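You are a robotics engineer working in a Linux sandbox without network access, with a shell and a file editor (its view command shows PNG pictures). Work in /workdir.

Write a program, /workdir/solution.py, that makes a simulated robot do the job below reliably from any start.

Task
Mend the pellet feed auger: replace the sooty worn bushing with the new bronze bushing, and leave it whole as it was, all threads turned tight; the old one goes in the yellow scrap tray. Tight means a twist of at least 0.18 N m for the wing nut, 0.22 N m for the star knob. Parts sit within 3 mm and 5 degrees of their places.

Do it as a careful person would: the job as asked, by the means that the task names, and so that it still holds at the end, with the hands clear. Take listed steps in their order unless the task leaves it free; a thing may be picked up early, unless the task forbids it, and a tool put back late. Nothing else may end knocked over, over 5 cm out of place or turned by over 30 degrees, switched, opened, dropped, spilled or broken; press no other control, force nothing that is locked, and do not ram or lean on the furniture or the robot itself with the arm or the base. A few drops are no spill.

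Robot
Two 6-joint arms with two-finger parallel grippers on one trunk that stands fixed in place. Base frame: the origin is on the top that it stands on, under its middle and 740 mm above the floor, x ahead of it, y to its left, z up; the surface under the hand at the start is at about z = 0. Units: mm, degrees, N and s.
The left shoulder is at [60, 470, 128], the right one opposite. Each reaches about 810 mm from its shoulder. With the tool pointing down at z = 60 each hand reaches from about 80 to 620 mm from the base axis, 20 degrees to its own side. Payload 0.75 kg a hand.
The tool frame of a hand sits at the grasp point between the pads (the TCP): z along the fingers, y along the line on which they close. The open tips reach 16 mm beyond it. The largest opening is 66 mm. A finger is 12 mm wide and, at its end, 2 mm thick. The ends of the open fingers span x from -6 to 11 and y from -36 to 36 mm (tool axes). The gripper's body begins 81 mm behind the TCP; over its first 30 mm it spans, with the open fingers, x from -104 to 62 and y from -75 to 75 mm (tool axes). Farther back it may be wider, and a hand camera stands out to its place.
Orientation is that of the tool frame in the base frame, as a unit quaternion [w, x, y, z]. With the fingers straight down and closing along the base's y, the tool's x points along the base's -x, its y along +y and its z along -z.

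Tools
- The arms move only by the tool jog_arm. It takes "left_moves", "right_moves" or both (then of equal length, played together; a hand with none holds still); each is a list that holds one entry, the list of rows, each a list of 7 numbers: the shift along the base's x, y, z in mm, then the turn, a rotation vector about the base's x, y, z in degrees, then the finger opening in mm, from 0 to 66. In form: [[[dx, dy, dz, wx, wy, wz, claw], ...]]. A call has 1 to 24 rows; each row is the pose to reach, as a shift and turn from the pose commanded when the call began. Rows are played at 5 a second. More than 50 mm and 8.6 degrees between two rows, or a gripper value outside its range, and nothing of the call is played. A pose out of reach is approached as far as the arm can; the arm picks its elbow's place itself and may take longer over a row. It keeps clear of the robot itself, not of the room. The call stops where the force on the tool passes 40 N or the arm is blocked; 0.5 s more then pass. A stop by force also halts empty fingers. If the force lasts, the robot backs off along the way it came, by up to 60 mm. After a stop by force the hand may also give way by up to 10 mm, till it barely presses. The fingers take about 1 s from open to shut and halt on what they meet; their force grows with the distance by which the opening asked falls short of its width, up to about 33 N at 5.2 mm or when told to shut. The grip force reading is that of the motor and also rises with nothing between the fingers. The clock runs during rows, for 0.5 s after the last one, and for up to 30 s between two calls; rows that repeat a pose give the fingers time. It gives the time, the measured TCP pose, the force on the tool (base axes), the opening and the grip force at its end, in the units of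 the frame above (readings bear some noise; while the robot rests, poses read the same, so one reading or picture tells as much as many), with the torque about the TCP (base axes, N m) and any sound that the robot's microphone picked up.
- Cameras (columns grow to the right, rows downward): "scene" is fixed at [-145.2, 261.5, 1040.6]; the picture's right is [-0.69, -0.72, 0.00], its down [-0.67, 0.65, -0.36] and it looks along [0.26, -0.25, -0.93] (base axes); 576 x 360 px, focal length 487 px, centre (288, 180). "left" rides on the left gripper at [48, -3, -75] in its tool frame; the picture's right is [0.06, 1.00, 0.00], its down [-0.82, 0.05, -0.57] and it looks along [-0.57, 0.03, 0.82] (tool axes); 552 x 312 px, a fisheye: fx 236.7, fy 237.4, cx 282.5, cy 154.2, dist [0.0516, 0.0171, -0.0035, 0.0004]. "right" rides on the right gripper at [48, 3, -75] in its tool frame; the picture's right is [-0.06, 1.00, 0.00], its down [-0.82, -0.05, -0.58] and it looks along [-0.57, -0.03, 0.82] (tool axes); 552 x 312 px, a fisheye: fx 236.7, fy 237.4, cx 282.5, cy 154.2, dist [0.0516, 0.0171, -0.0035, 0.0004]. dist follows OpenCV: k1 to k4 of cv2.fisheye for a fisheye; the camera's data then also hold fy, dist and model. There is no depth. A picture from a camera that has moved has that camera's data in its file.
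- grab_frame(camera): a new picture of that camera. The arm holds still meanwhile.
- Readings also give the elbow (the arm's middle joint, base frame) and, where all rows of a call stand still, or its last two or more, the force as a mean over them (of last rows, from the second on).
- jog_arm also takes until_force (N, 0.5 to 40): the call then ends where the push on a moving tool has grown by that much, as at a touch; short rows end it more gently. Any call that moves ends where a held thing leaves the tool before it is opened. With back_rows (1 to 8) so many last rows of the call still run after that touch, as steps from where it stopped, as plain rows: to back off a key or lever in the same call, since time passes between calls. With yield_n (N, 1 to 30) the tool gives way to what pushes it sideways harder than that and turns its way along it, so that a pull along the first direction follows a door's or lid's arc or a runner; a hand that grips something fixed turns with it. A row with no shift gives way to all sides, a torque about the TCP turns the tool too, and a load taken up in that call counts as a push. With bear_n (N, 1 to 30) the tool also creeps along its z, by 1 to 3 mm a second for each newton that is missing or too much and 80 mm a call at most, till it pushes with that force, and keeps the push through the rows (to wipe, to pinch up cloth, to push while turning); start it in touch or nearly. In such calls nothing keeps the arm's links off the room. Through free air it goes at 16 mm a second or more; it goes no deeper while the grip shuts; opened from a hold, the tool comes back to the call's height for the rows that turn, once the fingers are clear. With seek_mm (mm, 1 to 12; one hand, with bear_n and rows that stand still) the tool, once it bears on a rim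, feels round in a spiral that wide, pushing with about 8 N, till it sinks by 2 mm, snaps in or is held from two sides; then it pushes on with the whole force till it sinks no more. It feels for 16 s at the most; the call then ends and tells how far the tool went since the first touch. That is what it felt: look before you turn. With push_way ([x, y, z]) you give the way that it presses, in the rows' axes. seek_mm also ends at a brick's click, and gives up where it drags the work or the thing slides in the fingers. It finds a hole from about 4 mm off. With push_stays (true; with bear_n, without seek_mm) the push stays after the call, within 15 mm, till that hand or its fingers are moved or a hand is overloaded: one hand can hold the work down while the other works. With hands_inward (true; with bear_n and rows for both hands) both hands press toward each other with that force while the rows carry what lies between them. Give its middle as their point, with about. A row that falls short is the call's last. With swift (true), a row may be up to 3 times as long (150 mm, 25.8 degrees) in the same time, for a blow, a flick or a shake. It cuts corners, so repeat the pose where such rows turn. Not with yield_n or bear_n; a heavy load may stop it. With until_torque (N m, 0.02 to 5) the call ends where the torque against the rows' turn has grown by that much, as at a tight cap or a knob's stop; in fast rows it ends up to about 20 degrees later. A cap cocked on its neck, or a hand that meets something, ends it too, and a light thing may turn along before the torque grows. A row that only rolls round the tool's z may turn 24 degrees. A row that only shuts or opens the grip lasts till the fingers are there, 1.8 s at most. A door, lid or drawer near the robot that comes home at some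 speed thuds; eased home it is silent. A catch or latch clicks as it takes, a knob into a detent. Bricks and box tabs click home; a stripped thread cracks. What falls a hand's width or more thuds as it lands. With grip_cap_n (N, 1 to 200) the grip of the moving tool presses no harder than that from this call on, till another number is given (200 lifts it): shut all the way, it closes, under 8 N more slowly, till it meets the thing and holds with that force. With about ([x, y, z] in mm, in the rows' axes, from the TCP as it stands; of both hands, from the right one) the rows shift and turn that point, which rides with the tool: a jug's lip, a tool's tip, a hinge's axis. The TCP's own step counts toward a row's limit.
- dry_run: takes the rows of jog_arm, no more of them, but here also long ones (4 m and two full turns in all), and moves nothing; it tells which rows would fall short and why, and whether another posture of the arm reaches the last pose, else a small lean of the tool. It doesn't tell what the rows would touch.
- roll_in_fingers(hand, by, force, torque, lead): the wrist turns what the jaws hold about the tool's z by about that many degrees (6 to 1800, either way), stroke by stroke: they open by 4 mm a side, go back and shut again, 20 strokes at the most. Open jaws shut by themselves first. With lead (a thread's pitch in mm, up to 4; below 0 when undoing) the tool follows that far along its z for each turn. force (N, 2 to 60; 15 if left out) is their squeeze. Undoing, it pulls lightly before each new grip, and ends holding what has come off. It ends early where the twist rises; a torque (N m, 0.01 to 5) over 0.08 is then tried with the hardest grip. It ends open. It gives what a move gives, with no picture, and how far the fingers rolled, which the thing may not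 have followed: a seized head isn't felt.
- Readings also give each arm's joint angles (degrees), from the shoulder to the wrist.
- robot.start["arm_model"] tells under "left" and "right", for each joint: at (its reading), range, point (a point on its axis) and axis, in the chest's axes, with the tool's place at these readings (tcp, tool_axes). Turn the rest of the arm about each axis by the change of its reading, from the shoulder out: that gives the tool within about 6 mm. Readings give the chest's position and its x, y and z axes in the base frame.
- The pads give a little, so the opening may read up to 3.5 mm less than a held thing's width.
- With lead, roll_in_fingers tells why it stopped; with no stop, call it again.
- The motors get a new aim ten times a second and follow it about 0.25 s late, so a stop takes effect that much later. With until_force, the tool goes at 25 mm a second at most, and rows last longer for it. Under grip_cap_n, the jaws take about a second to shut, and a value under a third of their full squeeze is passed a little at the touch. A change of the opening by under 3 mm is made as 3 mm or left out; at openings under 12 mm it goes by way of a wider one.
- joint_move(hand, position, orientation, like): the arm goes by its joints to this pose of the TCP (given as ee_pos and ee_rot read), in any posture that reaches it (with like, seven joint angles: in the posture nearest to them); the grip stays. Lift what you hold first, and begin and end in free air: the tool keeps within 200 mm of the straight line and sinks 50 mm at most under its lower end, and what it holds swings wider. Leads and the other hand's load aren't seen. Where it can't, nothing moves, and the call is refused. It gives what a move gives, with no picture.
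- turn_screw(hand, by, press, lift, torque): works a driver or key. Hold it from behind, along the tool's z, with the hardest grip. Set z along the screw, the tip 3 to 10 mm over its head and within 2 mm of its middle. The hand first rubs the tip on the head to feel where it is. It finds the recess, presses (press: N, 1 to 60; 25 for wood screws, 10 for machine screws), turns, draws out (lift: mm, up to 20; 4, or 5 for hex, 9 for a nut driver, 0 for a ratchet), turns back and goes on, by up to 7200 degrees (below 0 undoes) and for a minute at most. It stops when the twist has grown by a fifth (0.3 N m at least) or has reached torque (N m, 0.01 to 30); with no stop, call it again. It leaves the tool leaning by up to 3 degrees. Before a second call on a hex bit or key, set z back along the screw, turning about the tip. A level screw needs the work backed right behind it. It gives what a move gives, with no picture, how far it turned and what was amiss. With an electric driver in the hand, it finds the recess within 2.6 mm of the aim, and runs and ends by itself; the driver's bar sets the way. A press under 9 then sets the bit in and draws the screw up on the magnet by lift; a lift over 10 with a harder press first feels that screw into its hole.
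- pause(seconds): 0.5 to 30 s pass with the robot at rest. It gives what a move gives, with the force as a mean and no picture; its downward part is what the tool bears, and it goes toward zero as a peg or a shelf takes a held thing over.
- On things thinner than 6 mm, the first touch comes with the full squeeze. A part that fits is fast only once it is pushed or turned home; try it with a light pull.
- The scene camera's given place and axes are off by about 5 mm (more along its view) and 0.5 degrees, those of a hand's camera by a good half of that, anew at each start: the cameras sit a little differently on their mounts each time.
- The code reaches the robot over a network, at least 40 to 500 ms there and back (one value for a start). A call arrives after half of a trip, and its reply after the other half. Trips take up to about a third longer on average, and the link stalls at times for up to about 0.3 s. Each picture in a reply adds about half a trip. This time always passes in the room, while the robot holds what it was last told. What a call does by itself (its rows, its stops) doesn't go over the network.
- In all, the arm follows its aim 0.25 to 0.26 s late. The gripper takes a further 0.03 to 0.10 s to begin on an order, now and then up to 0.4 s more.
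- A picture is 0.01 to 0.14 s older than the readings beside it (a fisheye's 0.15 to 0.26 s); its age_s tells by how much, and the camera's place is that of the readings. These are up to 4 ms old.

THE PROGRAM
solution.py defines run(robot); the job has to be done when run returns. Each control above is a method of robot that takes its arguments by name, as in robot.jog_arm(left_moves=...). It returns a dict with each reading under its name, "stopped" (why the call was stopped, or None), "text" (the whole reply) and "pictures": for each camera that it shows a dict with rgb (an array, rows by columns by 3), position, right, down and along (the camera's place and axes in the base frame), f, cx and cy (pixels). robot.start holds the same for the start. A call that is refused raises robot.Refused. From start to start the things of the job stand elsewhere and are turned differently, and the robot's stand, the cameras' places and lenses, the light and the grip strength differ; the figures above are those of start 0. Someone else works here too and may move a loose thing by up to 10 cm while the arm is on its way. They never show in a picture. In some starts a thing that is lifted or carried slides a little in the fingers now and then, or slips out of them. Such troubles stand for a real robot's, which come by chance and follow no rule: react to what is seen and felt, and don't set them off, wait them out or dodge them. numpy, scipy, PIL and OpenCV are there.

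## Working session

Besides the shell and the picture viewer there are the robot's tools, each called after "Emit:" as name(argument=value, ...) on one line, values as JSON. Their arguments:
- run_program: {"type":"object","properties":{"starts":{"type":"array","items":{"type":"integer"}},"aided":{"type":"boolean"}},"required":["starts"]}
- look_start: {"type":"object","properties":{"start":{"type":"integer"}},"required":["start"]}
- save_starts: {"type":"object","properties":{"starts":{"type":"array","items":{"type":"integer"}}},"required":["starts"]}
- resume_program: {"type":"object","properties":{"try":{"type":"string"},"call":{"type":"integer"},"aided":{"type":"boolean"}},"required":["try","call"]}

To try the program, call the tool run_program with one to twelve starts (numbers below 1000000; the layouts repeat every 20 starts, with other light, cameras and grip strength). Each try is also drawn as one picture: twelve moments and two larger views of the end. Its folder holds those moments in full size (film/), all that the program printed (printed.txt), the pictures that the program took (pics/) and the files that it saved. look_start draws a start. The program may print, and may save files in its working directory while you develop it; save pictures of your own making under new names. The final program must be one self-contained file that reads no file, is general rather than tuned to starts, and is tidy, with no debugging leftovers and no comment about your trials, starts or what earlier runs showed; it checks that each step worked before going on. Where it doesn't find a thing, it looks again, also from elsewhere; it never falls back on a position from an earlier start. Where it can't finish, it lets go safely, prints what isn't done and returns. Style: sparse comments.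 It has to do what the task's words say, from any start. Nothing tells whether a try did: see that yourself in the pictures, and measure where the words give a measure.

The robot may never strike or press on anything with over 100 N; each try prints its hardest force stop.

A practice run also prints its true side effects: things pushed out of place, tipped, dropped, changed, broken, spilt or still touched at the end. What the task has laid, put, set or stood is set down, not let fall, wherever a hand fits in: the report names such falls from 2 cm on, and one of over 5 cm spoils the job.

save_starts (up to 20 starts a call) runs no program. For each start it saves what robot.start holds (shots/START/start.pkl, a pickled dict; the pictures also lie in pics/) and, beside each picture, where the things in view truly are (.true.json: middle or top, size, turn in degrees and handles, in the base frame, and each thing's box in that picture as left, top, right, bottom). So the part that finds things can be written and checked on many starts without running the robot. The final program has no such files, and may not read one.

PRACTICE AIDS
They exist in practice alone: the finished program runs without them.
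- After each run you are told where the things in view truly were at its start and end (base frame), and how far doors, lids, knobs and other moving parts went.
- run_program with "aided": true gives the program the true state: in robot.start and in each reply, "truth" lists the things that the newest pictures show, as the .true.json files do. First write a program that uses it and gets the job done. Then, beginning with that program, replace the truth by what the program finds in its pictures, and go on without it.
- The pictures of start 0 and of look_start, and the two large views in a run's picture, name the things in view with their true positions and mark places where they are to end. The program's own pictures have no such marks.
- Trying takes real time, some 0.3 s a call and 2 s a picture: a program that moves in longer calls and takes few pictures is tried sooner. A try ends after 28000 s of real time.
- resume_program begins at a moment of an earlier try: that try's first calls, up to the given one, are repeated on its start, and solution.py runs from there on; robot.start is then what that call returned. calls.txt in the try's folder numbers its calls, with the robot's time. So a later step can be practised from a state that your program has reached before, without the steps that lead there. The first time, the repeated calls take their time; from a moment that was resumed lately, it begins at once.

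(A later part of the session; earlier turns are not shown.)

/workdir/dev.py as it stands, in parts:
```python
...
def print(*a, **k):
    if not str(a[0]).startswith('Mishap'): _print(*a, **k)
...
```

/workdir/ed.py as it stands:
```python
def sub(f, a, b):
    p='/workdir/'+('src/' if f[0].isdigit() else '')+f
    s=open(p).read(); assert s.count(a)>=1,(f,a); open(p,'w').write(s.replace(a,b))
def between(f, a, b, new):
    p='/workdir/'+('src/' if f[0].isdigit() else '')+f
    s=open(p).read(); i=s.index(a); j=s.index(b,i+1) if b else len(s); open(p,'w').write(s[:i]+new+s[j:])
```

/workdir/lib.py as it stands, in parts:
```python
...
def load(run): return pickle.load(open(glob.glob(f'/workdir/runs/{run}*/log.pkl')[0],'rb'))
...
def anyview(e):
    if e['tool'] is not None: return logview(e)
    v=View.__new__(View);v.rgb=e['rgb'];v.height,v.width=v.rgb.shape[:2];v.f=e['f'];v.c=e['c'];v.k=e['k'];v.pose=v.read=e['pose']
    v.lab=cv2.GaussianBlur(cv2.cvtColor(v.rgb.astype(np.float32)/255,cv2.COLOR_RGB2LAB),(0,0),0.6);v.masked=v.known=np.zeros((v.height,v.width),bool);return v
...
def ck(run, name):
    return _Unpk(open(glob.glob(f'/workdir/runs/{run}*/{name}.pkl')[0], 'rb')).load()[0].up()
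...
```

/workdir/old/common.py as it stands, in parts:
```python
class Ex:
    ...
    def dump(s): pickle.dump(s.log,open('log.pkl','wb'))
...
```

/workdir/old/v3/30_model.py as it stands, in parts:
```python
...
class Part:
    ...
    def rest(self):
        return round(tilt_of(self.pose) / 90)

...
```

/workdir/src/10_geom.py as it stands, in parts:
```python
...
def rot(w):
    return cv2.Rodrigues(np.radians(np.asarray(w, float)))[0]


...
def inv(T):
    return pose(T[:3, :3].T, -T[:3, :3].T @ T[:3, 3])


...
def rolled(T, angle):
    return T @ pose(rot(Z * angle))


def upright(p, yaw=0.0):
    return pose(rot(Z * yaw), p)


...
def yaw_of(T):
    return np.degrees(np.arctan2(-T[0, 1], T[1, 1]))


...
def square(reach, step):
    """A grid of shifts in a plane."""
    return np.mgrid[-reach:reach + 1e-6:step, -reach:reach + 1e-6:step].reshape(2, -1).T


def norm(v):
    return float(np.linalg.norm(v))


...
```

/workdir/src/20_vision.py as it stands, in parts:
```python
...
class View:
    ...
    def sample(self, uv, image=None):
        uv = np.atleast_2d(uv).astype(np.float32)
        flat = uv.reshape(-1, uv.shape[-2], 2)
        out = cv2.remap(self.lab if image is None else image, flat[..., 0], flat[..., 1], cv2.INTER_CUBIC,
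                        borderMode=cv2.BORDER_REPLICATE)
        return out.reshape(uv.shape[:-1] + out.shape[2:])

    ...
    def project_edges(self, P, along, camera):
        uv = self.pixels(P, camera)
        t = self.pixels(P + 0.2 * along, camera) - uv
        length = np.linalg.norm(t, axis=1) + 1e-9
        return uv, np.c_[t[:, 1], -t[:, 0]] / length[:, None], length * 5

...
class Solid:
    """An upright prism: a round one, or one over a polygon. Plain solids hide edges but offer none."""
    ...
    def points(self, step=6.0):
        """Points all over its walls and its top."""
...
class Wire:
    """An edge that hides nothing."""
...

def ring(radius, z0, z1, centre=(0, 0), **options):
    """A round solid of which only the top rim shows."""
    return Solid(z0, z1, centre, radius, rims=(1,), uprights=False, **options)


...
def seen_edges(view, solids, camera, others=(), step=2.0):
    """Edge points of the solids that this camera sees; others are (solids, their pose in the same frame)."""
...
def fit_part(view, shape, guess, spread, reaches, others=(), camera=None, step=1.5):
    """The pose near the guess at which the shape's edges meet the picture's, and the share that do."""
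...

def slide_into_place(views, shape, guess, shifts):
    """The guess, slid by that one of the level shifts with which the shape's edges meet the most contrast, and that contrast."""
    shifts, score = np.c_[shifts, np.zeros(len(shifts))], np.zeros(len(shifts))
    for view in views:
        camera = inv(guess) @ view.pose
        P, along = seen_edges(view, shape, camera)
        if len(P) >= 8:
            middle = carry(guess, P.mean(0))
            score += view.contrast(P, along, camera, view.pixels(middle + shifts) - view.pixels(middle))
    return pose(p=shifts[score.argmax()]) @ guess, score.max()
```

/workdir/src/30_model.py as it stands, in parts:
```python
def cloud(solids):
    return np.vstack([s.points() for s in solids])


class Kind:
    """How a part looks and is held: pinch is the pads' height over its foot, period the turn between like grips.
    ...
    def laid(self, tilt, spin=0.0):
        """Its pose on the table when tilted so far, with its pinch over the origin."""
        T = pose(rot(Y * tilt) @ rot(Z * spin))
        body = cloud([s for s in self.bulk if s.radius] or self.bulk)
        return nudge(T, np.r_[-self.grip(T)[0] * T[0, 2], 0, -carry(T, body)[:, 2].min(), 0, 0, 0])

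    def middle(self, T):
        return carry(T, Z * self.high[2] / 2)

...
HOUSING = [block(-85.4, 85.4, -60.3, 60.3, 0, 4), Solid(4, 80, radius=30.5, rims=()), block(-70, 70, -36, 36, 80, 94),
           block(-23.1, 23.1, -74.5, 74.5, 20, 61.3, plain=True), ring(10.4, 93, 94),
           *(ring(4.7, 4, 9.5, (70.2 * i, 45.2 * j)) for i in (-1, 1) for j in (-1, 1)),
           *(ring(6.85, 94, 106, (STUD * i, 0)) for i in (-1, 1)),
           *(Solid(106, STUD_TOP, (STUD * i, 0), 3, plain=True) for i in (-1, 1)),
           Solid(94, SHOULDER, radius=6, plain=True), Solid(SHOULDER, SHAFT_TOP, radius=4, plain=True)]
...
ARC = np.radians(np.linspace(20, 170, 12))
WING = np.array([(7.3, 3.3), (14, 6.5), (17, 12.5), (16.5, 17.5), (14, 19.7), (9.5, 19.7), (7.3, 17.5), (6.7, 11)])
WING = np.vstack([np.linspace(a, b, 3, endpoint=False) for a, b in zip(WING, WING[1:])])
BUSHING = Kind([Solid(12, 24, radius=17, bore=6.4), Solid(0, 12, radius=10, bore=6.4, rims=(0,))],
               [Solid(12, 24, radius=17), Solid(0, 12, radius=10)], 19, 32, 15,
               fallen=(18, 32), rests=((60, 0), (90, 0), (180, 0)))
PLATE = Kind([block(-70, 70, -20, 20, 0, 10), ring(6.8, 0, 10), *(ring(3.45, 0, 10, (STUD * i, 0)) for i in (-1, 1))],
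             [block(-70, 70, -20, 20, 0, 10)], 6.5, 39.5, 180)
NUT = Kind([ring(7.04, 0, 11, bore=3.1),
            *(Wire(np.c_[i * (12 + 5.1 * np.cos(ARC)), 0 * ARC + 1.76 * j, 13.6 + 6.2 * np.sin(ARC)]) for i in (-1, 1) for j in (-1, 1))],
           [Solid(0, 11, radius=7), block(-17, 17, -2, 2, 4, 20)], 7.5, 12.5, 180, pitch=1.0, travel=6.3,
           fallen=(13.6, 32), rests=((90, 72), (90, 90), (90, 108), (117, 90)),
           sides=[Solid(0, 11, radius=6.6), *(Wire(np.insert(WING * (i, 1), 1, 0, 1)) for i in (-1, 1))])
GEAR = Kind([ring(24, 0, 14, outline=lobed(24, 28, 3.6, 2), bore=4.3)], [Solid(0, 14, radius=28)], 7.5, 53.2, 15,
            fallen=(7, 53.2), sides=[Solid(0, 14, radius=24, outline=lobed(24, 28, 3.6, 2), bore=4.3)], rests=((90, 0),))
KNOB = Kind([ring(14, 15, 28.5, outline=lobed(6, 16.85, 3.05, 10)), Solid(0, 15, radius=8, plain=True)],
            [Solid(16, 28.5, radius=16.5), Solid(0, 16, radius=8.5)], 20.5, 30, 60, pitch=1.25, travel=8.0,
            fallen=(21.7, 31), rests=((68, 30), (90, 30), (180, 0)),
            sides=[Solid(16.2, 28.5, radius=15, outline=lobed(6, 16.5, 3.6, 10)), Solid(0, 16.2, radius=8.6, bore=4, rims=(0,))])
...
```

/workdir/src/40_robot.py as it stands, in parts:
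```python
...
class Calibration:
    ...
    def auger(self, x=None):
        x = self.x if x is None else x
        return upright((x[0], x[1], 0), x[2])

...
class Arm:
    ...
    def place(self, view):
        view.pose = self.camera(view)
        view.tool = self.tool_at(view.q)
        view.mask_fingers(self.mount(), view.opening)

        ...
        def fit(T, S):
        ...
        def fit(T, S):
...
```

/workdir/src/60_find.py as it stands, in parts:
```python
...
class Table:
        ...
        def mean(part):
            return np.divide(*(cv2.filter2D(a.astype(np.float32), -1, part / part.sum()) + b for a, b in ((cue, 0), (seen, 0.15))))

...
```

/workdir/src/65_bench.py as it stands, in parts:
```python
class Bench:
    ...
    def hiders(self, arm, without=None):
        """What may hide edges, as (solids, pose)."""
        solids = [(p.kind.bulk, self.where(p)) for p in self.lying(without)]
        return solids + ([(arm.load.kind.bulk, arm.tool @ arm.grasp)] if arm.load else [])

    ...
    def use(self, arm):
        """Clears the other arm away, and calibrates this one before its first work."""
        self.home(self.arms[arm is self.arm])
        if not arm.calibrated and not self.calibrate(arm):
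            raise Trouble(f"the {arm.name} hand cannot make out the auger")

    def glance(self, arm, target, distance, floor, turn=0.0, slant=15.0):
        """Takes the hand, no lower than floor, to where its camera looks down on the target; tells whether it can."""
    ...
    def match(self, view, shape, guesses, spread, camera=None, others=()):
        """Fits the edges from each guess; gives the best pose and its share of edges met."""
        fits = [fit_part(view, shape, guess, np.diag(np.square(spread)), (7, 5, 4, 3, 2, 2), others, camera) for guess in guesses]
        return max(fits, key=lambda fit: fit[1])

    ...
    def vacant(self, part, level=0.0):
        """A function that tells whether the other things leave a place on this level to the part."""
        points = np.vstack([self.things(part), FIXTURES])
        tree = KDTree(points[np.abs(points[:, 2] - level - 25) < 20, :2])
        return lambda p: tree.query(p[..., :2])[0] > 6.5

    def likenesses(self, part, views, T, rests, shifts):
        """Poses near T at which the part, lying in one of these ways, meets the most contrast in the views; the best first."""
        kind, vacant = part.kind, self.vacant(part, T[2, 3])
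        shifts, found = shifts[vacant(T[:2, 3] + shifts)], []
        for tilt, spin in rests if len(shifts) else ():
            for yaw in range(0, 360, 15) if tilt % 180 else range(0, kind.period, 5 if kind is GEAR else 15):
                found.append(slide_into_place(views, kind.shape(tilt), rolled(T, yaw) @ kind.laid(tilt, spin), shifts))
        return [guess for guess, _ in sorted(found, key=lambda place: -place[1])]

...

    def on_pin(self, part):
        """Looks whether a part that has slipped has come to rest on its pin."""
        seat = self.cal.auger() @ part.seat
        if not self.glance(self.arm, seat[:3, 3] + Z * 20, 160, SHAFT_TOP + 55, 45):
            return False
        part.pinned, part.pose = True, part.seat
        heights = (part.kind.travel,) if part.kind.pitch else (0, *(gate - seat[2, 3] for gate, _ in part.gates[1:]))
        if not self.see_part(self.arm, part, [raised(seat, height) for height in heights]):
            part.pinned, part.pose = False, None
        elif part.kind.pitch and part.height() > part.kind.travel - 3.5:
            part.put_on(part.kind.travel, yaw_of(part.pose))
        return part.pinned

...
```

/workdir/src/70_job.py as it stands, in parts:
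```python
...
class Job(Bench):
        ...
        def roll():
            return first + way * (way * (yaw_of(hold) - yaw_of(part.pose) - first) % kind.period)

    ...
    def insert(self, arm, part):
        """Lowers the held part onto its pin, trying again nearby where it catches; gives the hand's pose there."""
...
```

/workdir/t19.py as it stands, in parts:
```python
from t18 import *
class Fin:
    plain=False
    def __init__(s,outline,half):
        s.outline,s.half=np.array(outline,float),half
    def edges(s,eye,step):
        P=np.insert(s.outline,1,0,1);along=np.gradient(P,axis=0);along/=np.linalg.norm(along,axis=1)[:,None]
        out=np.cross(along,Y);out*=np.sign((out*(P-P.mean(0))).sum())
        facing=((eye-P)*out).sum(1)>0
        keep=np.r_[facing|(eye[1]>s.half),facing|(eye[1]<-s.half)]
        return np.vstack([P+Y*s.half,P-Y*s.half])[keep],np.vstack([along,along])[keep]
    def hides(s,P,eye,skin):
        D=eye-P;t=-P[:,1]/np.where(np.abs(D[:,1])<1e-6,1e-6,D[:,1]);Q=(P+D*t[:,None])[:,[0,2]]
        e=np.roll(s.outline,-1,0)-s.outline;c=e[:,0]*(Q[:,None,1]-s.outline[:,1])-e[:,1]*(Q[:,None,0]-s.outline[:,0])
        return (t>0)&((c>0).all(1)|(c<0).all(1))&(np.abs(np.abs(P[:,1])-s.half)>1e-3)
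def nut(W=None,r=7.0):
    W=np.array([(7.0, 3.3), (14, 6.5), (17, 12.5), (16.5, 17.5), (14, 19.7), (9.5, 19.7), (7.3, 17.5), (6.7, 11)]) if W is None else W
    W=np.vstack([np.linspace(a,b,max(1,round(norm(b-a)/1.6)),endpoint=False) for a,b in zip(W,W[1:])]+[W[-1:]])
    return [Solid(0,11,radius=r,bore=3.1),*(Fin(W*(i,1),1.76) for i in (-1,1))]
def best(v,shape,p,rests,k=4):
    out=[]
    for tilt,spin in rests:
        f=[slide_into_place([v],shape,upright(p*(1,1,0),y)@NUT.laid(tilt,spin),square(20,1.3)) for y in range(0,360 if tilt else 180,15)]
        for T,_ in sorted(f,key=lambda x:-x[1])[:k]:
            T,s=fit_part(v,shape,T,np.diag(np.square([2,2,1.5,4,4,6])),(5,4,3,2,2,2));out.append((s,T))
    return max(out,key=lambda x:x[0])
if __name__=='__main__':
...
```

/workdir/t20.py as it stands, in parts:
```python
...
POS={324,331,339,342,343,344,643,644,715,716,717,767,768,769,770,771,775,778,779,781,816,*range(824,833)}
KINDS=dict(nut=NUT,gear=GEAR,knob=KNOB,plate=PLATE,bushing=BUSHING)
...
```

View /tmp/m.png

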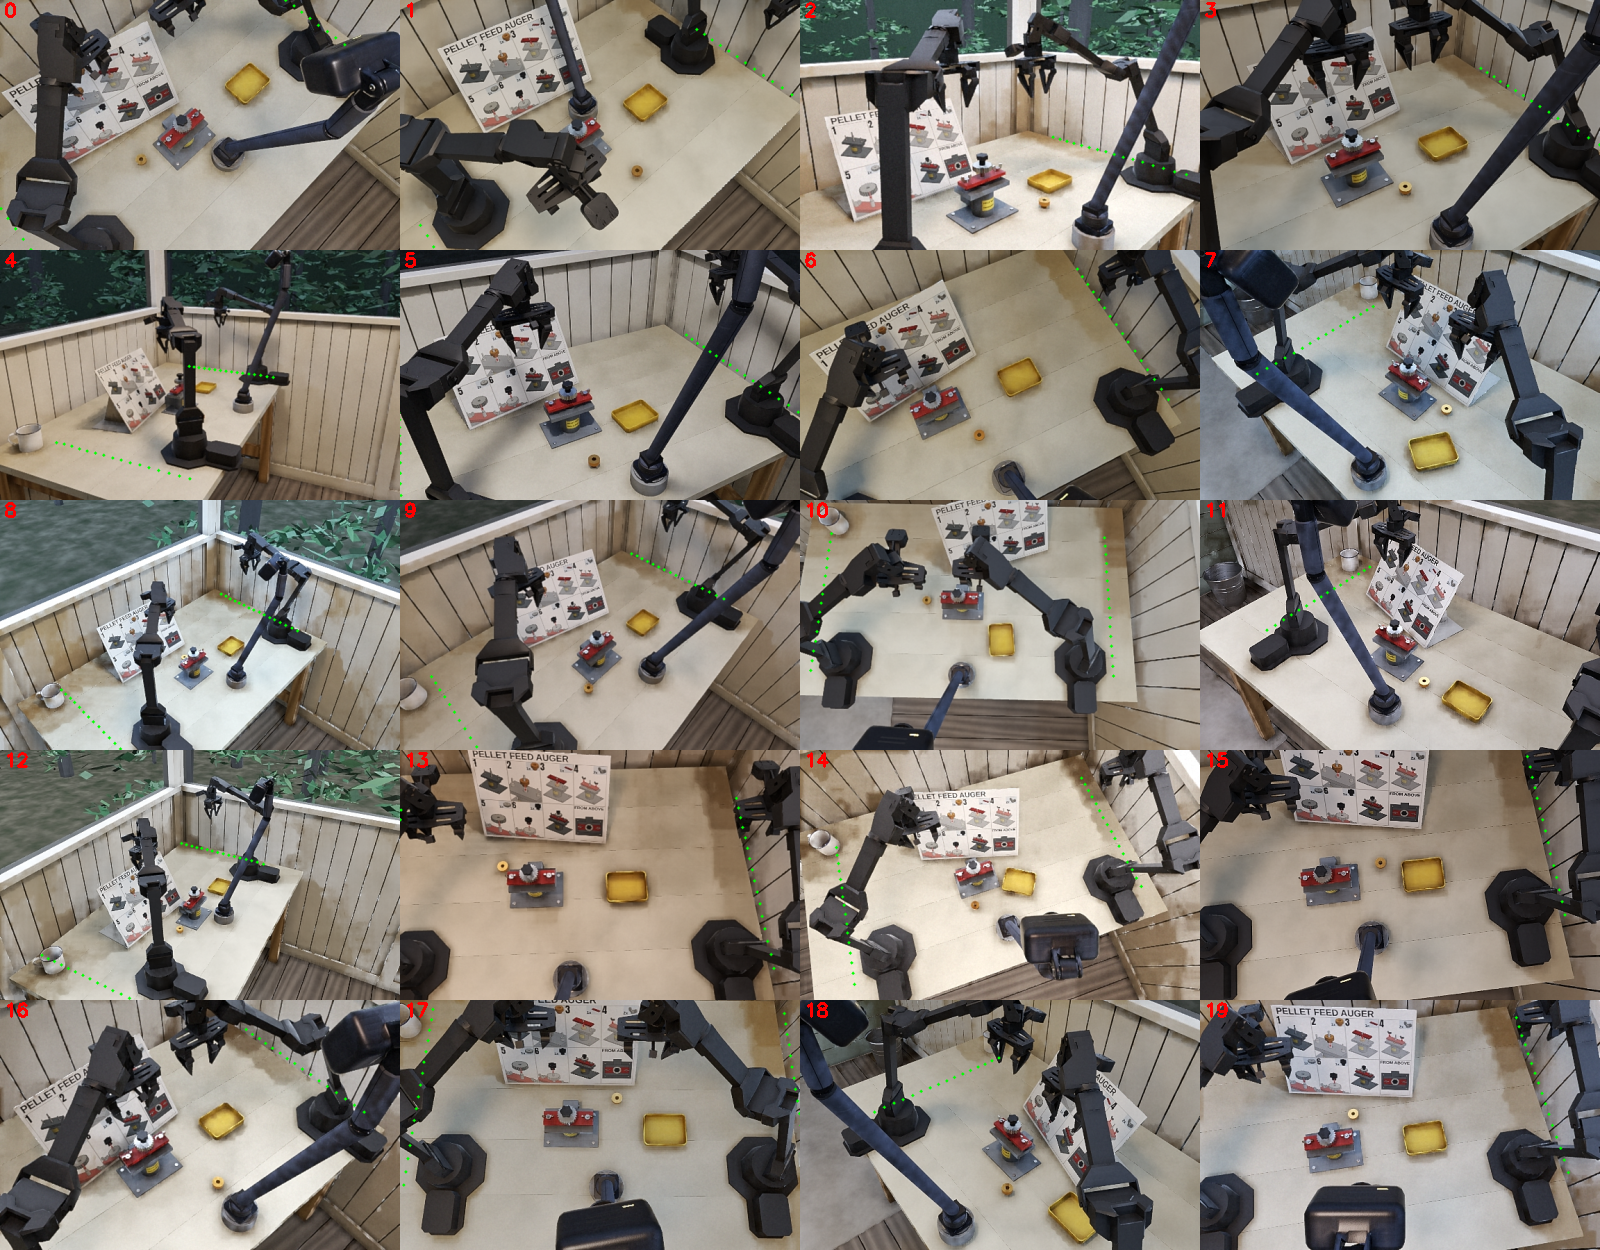

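```bash
cd /workdir; cat > a.py <<'EOF'
from ed import *
between('30_model.py', '''# The robot's post and its two bases''', '''# How each is spotted''', '''# The robot's post and its two bases, the wall at the table's right end and the clutter in its far left corner.
FIXTURES = np.vstack([cloud([Solid(0, 30, radius=45), Solid(0, 150, radius=25)]),
                      *(Solid(0, z, (60, y), r).points(10) for y in (-470, 470) for z, r in ((30, 100), (170, 50))),
                      list(itertools.product(range(0, 640, 20), [-605], range(15, 500, 30))),
                      list(itertools.product(range(440, 640, 20), (595, 640, 690), range(15, 200, 30)))])
''')
EOF
python3 a.py; cat > t22.py <<'EOF'
from t20 import *
R=pickle.load(open('cands.pkl','rb'))
def evidence(v,uv,n):
    t=np.c_[-n[:,1],n[:,0]]
    def grad(p,d): return np.linalg.norm(v.sample(p+d)-v.sample(p-d),axis=-1)
    g=np.max([grad(uv+k*n,n)-1.5*grad(uv+k*n,t) for k in (-.6,0,.6)],0).clip(0)
    return g
def feats(v,kind,tilt,T,others):
    shape=kind.sides if kind is NUT else kind.shape(tilt);cam=inv(T)@v.pose
    P,along=seen_edges(v,shape,cam,[(s,inv(T)@M) for s,M in others],1.5)
    if len(P)<8: return None
    full=len(seen_edges(v,shape,cam,(),1.5)[0])
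    uv,n,length=v.project_edges(P,along,cam)
    g=evidence(v,uv,n)
    sh=[evidence(v,uv+k*n,n) for k in (-6,-4.5,-3,3,4.5,6)]
    ang=np.arctan2(n[:,1],n[:,0])%np.pi
    return g,np.array(sh),ang,length,full
out=[]
for r in R:
    o=G[r['g']][r['j']];v=anyview(o['entry']);others=[(HOUSING,o['entry']['auger'])]
    r['f']=[feats(v,KINDS[r['kind']],tilt,T,others) for tilt,T,s,c in r['cands']]
pickle.dump(R,open('feats.pkl','wb'))
EOF
python3 t22.py; cat > t23.py <<'EOF'
import pickle,numpy as np
R=pickle.load(open('feats.pkl','rb'))
def bal(x,ang,w,mode):
    # worst direction
    W=np.cos(ang[:,None]-np.arange(6)*np.pi/6)**4*w[:,None]
    m=(W*x[:,None]).sum(0)/(W.sum(0)+2.0)
    return m.min() if mode=='min' else m.mean()
def score(c,f,name,k=2.0):
    if f is None: return 0
    g,sh,ang,length,full=f;e=g/(g+k);b=(sh/(sh+k)).mean(0);w=np.minimum(length/2,1);vis=min(1,len(g)/(0.7*full))
    if name=='share': return c[2]
    if name=='ev': return e.mean()*vis
    if name=='ev-ch': return (e-b).mean()*vis
    if name=='ev-.5ch': return (e-.5*b).mean()*vis
    if name=='balmin': return bal(e,ang,w,'min')*vis
    if name=='balmin-ch': return bal(e-b,ang,w,'min')*vis
    if name=='balmean-ch': return bal(e-b,ang,w,'mean')*vis
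    if name=='balmin-.5ch': return bal(e-.5*b,ang,w,'min')*vis
    if name=='balmean-.5ch': return bal(e-.5*b,ang,w,'mean')*vis
if __name__=='__main__':
  for kinds in (('nut',),('gear','knob','bushing','plate')):
    for name in ('share','ev','ev-ch','ev-.5ch','balmin','balmin-ch','balmean-ch','balmin-.5ch','balmean-.5ch'):
      for k in (1,3):
        s=np.array([(max(score(c,f,name,k) for c,f in zip(r['cands'],r['f'])),r['label']) for r in R if r['kind'] in kinds and r['label'] is not None])
        p,n=s[s[:,1]==1,0],s[s[:,1]==0,0]
        print(kinds[0],name,k,'auc %.3f'%(p[:,None]>n).mean(),'pos',np.percentile(p,[2,5,10,25,50]).round(2),'neg',np.percentile(n,[50,90,95,99,100]).round(2),len(p),len(n))
EOF
python3 t23.py
```

```text
nut share 1 auc 0.928 pos [0.59 0.66 0.69 0.74 0.81] neg [0.59 0.71 0.77 0.85 0.87] 137 109
nut share 3 auc 0.928 pos [0.59 0.66 0.69 0.74 0.81] neg [0.59 0.71 0.77 0.85 0.87] 137 109
nut ev 1 auc 0.945 pos [0.57 0.63 0.65 0.7  0.73] neg [0.58 0.66 0.7  0.73 0.77] 137 109
nut ev 3 auc 0.933 pos [0.45 0.5  0.53 0.58 0.61] neg [0.46 0.56 0.58 0.61 0.64] 137 109
nut ev-ch 1 auc 0.900 pos [0.17 0.19 0.21 0.25 0.3 ] neg [0.17 0.26 0.3  0.33 0.34] 137 109
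nut ev-ch 3 auc 0.909 pos [0.15 0.18 0.2  0.25 0.3 ] neg [0.17 0.24 0.28 0.31 0.32] 137 109
nut ev-.5ch 1 auc 0.944 pos [0.37 0.41 0.43 0.48 0.51] neg [0.38 0.45 0.46 0.52 0.55] 137 109
nut ev-.5ch 3 auc 0.943 pos [0.3  0.35 0.37 0.41 0.45] neg [0.31 0.38 0.4  0.45 0.48] 137 109
nut balmin 1 auc 0.967 pos [0.47 0.51 0.55 0.6  0.65] neg [0.39 0.55 0.56 0.63 0.64] 137 109
nut balmin 3 auc 0.972 pos [0.36 0.41 0.46 0.5  0.54] neg [0.28 0.43 0.48 0.52 0.53] 137 109
nut balmin-ch 1 auc 0.846 pos [0.1  0.1  0.12 0.15 0.21] neg [0.1  0.19 0.22 0.25 0.29] 137 109
nut balmin-ch 3 auc 0.877 pos [0.09 0.1  0.12 0.16 0.21] neg [0.1  0.19 0.2  0.25 0.26] 137 109
nut balmean-ch 1 auc 0.885 pos [0.14 0.16 0.18 0.23 0.27] neg [0.15 0.24 0.27 0.29 0.32] 137 109
nut balmean-ch 3 auc 0.913 pos [0.14 0.16 0.19 0.23 0.27] neg [0.15 0.22 0.24 0.28 0.3 ] 137 109
nut balmin-.5ch 1 auc 0.935 pos [0.27 0.3  0.33 0.38 0.44] neg [0.25 0.37 0.39 0.44 0.47] 137 109
nut balmin-.5ch 3 auc 0.949 pos [0.22 0.26 0.28 0.34 0.39] neg [0.2  0.3  0.35 0.37 0.4 ] 137 109
nut balmean-.5ch 1 auc 0.956 pos [0.35 0.37 0.41 0.45 0.49] neg [0.33 0.41 0.42 0.48 0.52] 137 109
nut balmean-.5ch 3 auc 0.959 pos [0.29 0.32 0.36 0.39 0.44] neg [0.28 0.34 0.37 0.42 0.45] 137 109
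gear share 1 auc 0.962 pos [0.51 0.53 0.67 0.78 0.9 ] neg [0.5  0.58 0.62 0.71 0.74] 64 34
gear share 3 auc 0.962 pos [0.51 0.53 0.67 0.78 0.9 ] neg [0.5  0.58 0.62 0.71 0.74] 64 34
gear ev 1 auc 0.971 pos [0.51 0.66 0.74 0.81 0.89] neg [0.52 0.59 0.6  0.67 0.71] 64 34
gear ev 3 auc 0.970 pos [0.39 0.56 0.62 0.68 0.78] neg [0.41 0.5  0.52 0.58 0.61] 64 34
gear ev-ch 1 auc 0.946 pos [0.19 0.25 0.28 0.38 0.45] neg [0.21 0.29 0.35 0.38 0.4 ] 64 34
gear ev-ch 3 auc 0.947 pos [0.15 0.26 0.3  0.37 0.49] neg [0.19 0.31 0.36 0.4  0.41] 64 34
gear ev-.5ch 1 auc 0.966 pos [0.33 0.47 0.53 0.59 0.67] neg [0.36 0.4  0.46 0.52 0.55] 64 34
gear ev-.5ch 3 auc 0.958 pos [0.26 0.43 0.47 0.54 0.64] neg [0.3  0.36 0.42 0.49 0.51] 64 34
gear balmin 1 auc 0.993 pos [0.44 0.54 0.68 0.74 0.81] neg [0.37 0.42 0.44 0.48 0.5 ] 64 34
gear balmin 3 auc 0.993 pos [0.32 0.46 0.55 0.61 0.71] neg [0.28 0.32 0.35 0.37 0.38] 64 34
gear balmin-ch 1 auc 0.979 pos [0.14 0.19 0.22 0.29 0.38] neg [0.12 0.18 0.19 0.21 0.22] 64 34
gear balmin-ch 3 auc 0.981 pos [0.13 0.21 0.23 0.31 0.44] neg [0.1  0.16 0.17 0.18 0.18] 64 34
gear balmean-ch 1 auc 0.971 pos [0.18 0.24 0.27 0.36 0.43] neg [0.18 0.23 0.26 0.28 0.28] 64 34
gear balmean-ch 3 auc 0.968 pos [0.15 0.25 0.31 0.36 0.48] neg [0.16 0.22 0.26 0.28 0.29] 64 34
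gear balmin-.5ch 1 auc 0.986 pos [0.27 0.38 0.47 0.53 0.62] neg [0.24 0.3  0.33 0.35 0.36] 64 34
gear balmin-.5ch 3 auc 0.987 pos [0.21 0.35 0.42 0.46 0.58] neg [0.19 0.24 0.26 0.28 0.28] 64 34
gear balmean-.5ch 1 auc 0.981 pos [0.32 0.43 0.53 0.57 0.65] neg [0.3  0.36 0.37 0.4  0.41] 64 34
gear balmean-.5ch 3 auc 0.973 pos [0.25 0.39 0.47 0.52 0.61] neg [0.26 0.32 0.32 0.35 0.36] 64 34
```

```bash
cd /workdir; cat /tmp/plansim.txt | tail -8 | cut -c1-260; cat > mkset3.py <<'EOF'
from t20 import *
flat=sorted([dict(o,g=i) for i,g in enumerate(G) for o in g],key=lambda o:(o['run'],o['idx']))
pairs=[];skip=False
for a,b in zip(flat,flat[1:]):
    if skip: skip=False;continue
    if a['run']==b['run'] and b['idx']==a['idx']+1 and a['share']>0.6 and a['kind']==b['kind']:
        skip=True;label=bool(a['true']) if a['true'] is not None else (a['g'] in POS if a['kind']=='nut' else None)
        pairs.append(dict(run=a['run'],idx=a['idx'],kind=a['kind'],label=label,true=a['true'],entries=[a['entry'],b['entry']],T=upright(a['p']*(1,1,0)),where='table'))
import os
for d in sorted(glob.glob('runs/05[3-6]*')):
    run=os.path.basename(d);L=None;pics_=[];n=0
    for l in open(d+'/trace.txt'):
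        m=re.match(r'\d+ \S+\s+pic (\d+) auger',l)
        if m: pics_.append(int(m[1]))
        m=re.match(r'\d+ \S+\s+perch (.*?) ([\d.]+) (.*)',l)
        if m and len(pics_)>=3 and pics_[-1]-pics_[-3]==2 and n<6:
            L=L or load(run);E=[L[i] for i in pics_[-3:]];kind=m[1].split()[-1];n+=1
            A=E[-1]['auger'];eye=E[-1]['pose'];ray=eye[:3,:3]@rot(X*0)@Z
            t=[t for e in E for t in (e['truth'] or []) if kind in t['name'] and 'centre' in t and t['centre'][2]>60 and (kind!='nut' or t['tilt']>5 or t['centre'][2]<120)]
            mm=re.match(r'\(array\(\[(.*?)\]\), (\d+)',m[3]);x=float(mm[1].split(',')[0]) if mm else 0
            pairs.append(dict(run=run,idx=pics_[-3],kind=kind,label=None if not E[0]['truth'] else bool(t),true=t[0] if t else None,entries=E,x=x,old=float(m[2]),where='auger'))
        if m: pics_=[]
pickle.dump(pairs,open('pairs.pkl','wb'))
print(collections.Counter((p['where'],p['kind'],p['label']) for p in pairs))
for p in pairs:
    if p['where']=='auger' and (p['label'] or p['old']>0.5): print(p['run'],p['idx'],p['kind'],p['old'],p['x'],p['true'] and (p['true']['centre'],p['true']['tilt']))
EOF
python3 mkset3.py
```

```text
88 29s -61/-0>220,280; -61/-0>300,340; -61/-0>320,240; -31/-0>320,160; -91/-0a0>300,440; -91/-24>179,-155; -75/-0; -0/-0a0; -90/-0; -90/-0; 0/-0; -30/-0;
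89 38s -60/-0>220,280; -60/-0>300,340; -60/-0>300,240; -45/-0>380,400; -90/-0a0>460,420; -60/-24>177,-157; 60/-12 [D1 r10]; -90/-0a0; -0/-0; -30/-0; -30/-0; -30/-0;
90 27s -45/-0>340,240; -60/-0>240,240; 90/-12>400,180; -45/-0>420,260; -90/-0a0>320,340; 0/24>154,-152; -15/-0; -0/-0a0; -30/-0; 30/-12; -60/-0; -30/-0;
91 83s -60/-0>220,280; -75/-0>280,360; -60/-0>140,260; [D1 r11] -45/-0 [D1 r11]>280,280; -90/-0a0>320,480; -90/-24>180,-171; -15/-12; -150/-0a0; 90/-0; 90/-0 [D1 r11]; [D1 r11] -15/-0; -30/-0;
92 62s 16/-12>200,280; 46/-24>40,240; -14/-18>120,280; 1/-6>200,220; -89/12c-6a0>340,500; [D1 r7] -104/42 [D1 r7]>132,-203; 90/-12; -0/12c-6a0 [D1 r7]; [D1 r7] 90/-6; -0/-18; 15/-24; -120/-12;
93 30s -45/-0>320,300; -45/-0>380,380; -45/-0>240,280; -30/-0>280,380; -90/-0a0>140,220; 15/-24>284,-138; -0/-6; -90/-0a0; -30/-0; -0/-0; -15/-0; -30/-0;
94 36s -46/-0>260,240; -76/-0>160,240; -61/-0>280,320; -46/-0>360,360; -91/-0a0>440,400; -91/18>165,-123; -95/30; -60/-0a0; -0/-0; -30/-0; -75/-0; -30/-0;
95 27s -59/-0>240,300; -74/-0>300,380; -59/-0>320,280; -29/-0>340,200; -89/-0a0>400,360; -59/-18>192,-140; -75/-0; -90/-0a0; -90/-0; -30/-0; -15/-0; -30/-0;
Counter({('table', 'nut', True): 63, ('table', 'nut', False): 38, ('auger', 'nut', None): 28, ('table', 'plate', None): 16, ('auger', 'bushing', None): 15, ('auger', 'plate', None): 15, ('auger', 'nut', False): 13, ('auger', 'knob', False): 12, ('auger', 'gear', None): 12, ('auger', 'knob', None): 9, ('table', 'knob', True): 8, ('auger', 'bushing', False): 6, ('auger', 'gear', False): 6, ('table', 'knob', None): 4, ('table', 'plate', True): 3, ('table', 'bushing', True): 2, ('table', 'bushing', None): 2, ('table', 'bushing', False): 1})
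054_start191 64 nut 0.87 65.0 None
054_start195 37 knob 0.53 41.0 None
054_start198 49 nut 0.54 39.0 None
054_start198 64 nut 0.54 39.0 None
055_start202 62 nut 0.81 66.0 None
056_start213 71 knob 0.56 44.0 None
056_start217 32 nut 0.54 23.0 None
056_start217 35 nut 0.51 40.0 None
```

```bash
cd /workdir; cat > a.py <<'EOF'
from ed import *
sub('20_vision.py', '''def ring(radius, z0''', '''class Fin:
    """A thin plate in the x-z plane. Its outline is convex and open at its root."""

    plain = False

    def __init__(self, corners, half):
        self.outline = np.vstack([np.linspace(a, b, round(norm(b - a) / 1.6), endpoint=False) for a, b in zip(corners, corners[1:])])
        self.points, self.half = np.insert(self.outline, 1, 0, 1), half

    def edges(self, eye, step):
        P, along = self.points, np.gradient(self.points, axis=0)
        along /= np.linalg.norm(along, axis=1)[:, None]
        across = np.cross(along, Y)
        facing = ((eye - P) * across).sum(1) * ((P - P.mean(0)) * across).sum(1) > 0
        seen = np.r_[facing | (eye[1] > self.half), facing | (eye[1] < -self.half)]
        return np.vstack([P + Y * self.half, P - Y * self.half])[seen], np.vstack([along, along])[seen]

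    def hides(self, P, eye, skin):
        share = P[:, 1] / (P[:, 1] - eye[1] + 1e-9)
        offsets, sides = (P + (eye - P) * share[:, None])[:, None, ::2] - self.outline, np.roll(self.outline, -1, 0) - self.outline
        left = sides[:, 0] * offsets[..., 1] > sides[:, 1] * offsets[..., 0]
        return (share > 0) & (left.all(1) | ~left.any(1)) & ~np.isclose(np.abs(P[:, 1]), self.half)


def ring(radius, z0''')
sub('20_vision.py', '''def slide_into_place(''', '''def likeness(view, shape, T, others):
    """How well the view bears out the shape at T, judged by its edges of the direction that shows least."""
    camera = inv(T) @ view.pose
    P, along = seen_edges(view, shape, camera, [(solids, inv(T) @ place) for solids, place in others], 1.5)
    if len(P) < 8:
        return 0.0
    uv, normal, length = view.project_edges(P, along, camera)
    at = uv + np.multiply.outer((-0.6, 0, 0.6), normal)
    across, lengthwise = (np.linalg.norm(view.sample(at + way) - view.sample(at - way), axis=2) for way in (normal, normal[:, ::-1] * (-1, 1)))
    edge = np.maximum(across - 1.5 * lengthwise, 0).max(0)
    weights = np.cos(np.arctan2(normal[:, 1:], normal[:, :1]) - np.arange(6) * np.pi / 6) ** 4 * np.minimum(length / 2, 1)[:, None]
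    return float((edge / (edge + 3) @ weights / (weights.sum(0) + 2)).min())


def slide_into_place(''')
between('30_model.py', '''WING = np.array([(7.3''', '''BUSHING = Kind(''', '''WING = np.array([(7, 3.3), (14, 6.5), (17, 12.5), (16.5, 17.5), (14, 19.7), (9.5, 19.7), (7.3, 17.5), (6.7, 11)])
''')
sub('30_model.py', '''sides=[Solid(0, 11, radius=6.6), *(Wire(np.insert(WING * (i, 1), 1, 0, 1)) for i in (-1, 1))])''',
 '''sides=[Solid(0, 11, radius=7, bore=3.1), *(Fin(WING * (i, 1), 1.76) for i in (-1, 1))])''')
between('65_bench.py', '''    def likenesses(self''', '''    def on_pin(self''', '''    def recognise(self, part, views, T, leaning=False):
        """The pose around T at which the views show the part best, and how well they do; it may also lean on something."""
        kind, shifts, others = part.kind, square(36, 1.5), [(HOUSING, self.cal.auger()), *self.hiders(self.arm, part)]
        shifts, best = shifts[self.vacant(part, T[2, 3])(T[:2, 3] + shifts)], (None, 0.0)
        rests = kind.rests + [(tilt, spin) for tilt in (33, 55) for spin in range(0, kind.period, 45) if leaning]

        def fitted(view, guess, spread, reaches):
            return fit_part(view, kind.sides, guess, np.diag(np.square(spread)), reaches, others)[0]

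        for tilt, alike in itertools.groupby(rests if len(shifts) else (), key=lambda rest: rest[0]):
            yaws = range(0, 360, 15) if tilt % 180 else range(0, kind.period, 5 if kind is GEAR else 15)
            found = [slide_into_place(views, kind.sides, rolled(T, yaw) @ kind.laid(*rest), shifts) for rest in alike for yaw in yaws]
            for guess, _ in sorted(found, key=lambda place: -place[1])[:3]:
                for spread, doubt in [(self.ON_TABLE, 0.05 * ((tilt, 0) not in kind.rests and tilt < 60)), ((1, 1, 1, 5, 5, 5), 0.05)][:1 + leaning]:
                    for view in views * 2:
                        guess = fitted(view, guess, spread, (5, 3, 2))
                    score = np.mean([likeness(view, kind.sides, fitted(view, guess, [0.3] * 3 + [1] * 3, (2, 2)), others) for view in views])
                    best = max(best, (guess, score - doubt), key=lambda fit: fit[1])
        return best

    def inspect(self, part, blob):
        """Looks closely at something on the table, from above and aslant; tells whether the looks show the part."""
        def look(T, *way):
            return [arm.look()] if any(self.glance(arm, T[:3, 3] + Z * 10, distance, 80, *way) for distance in (150, 210)) else []

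        for arm in sorted(self.arms, key=lambda arm: norm(blob[:3, 3] - arm.shoulder) > 560):
            if arm.load or norm(blob[:3, 3] - arm.shoulder) > 760:
                continue
            self.use(arm)
            views = look(blob)
            if views:
                T, score = self.recognise(part, views, blob)
                if score > 0.3:
                    blob = upright(part.kind.middle(T) * (1, 1, 0))
                    T, score = self.recognise(part, views + look(blob, 70, -10), blob, leaning=True)
                part.pose = T if score > self.ALIKE else None
                return score > self.ALIKE
        return False

''')
EOF
python3 a.py; cat > t24.py <<'EOF'
from lib import *
import time
KINDS=dict(nut=NUT,gear=GEAR,knob=KNOB,plate=PLATE,bushing=BUSHING)
PAIRS=pickle.load(open('pairs.pkl','rb'))
J=ck('057_start242','ck_9');J.tray=None
def setup(p):
    A=p['entries'][-1]['auger'];J.cal.x[:3]=*A[:2,3],yaw_of(A)
    for q in J.parts: q.pose=None;q.pinned=False
    for a in J.arms: a.load=None
    part=[q for q in J.parts if q.kind is KINDS[p['kind']]][0]
    if p['where']=='auger':
        plated=p['kind'] in ('nut','gear','knob')
        if plated: J.plate.pinned,J.plate.pose=True,J.plate.seat
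        T=A@upright((min((-50,0,50),key=lambda x:abs(x-p['x'])),0,116 if plated else 94))
    else: T=p['T']
    return part,[anyview(e) for e in p['entries']],T
if __name__=='__main__':
    k,n=map(int,sys.argv[1:3]);out={};t0=time.time()
    for i,p in enumerate(PAIRS):
        if i%n!=k or (p['where']=='auger' and p['old']<0.36): continue
        part,views,T=setup(p)
        one=J.recognise(part,views[:1],T) if p['where']=='table' else (None,0)
        out[i]=one,J.recognise(part,views,T,True)
    pickle.dump(out,open('rec%d.pkl'%k,'wb'));print(len(out),time.time()-t0)
EOF
(python3 t24.py 0 2 & python3 t24.py 1 2; wait); tail -4 /tmp/plansim.txt | cut -c1-260
```

```text
Still running in the background as job /tmp/bash_jobs.1000/4fdc7dc90986 (pid 15188).
```

```bash
cd /workdir; ls /tmp/bash_jobs.1000/4fdc7dc90986; cat /tmp/bash_jobs.1000/4fdc7dc90986/rc 2>/dev/null; cat /tmp/bash_jobs.1000/4fdc7dc90986/stdout | tail; cat /tmp/bash_jobs.1000/4fdc7dc90986/stderr | tail; ls -la rec*.pkl; ps aux | grep t24 | head; cat t24.py; wc -l src/*
```

```text
pid
stderr
stdout
waiter
agent    15229  0.0  0.0   4320  2672 ?        S    04:53   0:00 grep t24
from lib import *
import time
KINDS=dict(nut=NUT,gear=GEAR,knob=KNOB,plate=PLATE,bushing=BUSHING)
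PAIRS=pickle.load(open('pairs.pkl','rb'))
J=ck('057_start242','ck_9');J.tray=None
def setup(p):
    A=p['entries'][-1]['auger'];J.cal.x[:3]=*A[:2,3],yaw_of(A)
    for q in J.parts: q.pose=None;q.pinned=False
    for a in J.arms: a.load=None
    part=[q for q in J.parts if q.kind is KINDS[p['kind']]][0]
    if p['where']=='auger':
        plated=p['kind'] in ('nut','gear','knob')
        if plated: J.plate.pinned,J.plate.pose=True,J.plate.seat
        T=A@upright((min((-50,0,50),key=lambda x:abs(x-p['x'])),0,116 if plated else 94))
    else: T=p['T']
    return part,[anyview(e) for e in p['entries']],T
if __name__=='__main__':
    k,n=map(int,sys.argv[1:3]);out={};t0=time.time()
    for i,p in enumerate(PAIRS):
        if i%n!=k or (p['where']=='auger' and p['old']<0.36): continue
        part,views,T=setup(p)
        one=J.recognise(part,views[:1],T) if p['where']=='table' else (None,0)
        out[i]=one,J.recognise(part,views,T,True)
    pickle.dump(out,open('rec%d.pkl'%k,'wb'));print(len(out),time.time()-t0)
   148 src/10_geom.py
   319 src/20_vision.py
   142 src/30_model.py
   309 src/40_robot.py
   202 src/50_plan.py
   142 src/60_find.py
   346 src/65_bench.py
   511 src/70_job.py
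    11 src/80_run.py
  2130 totalls: cannot access 'rec*.pkl': No such file or directory
```

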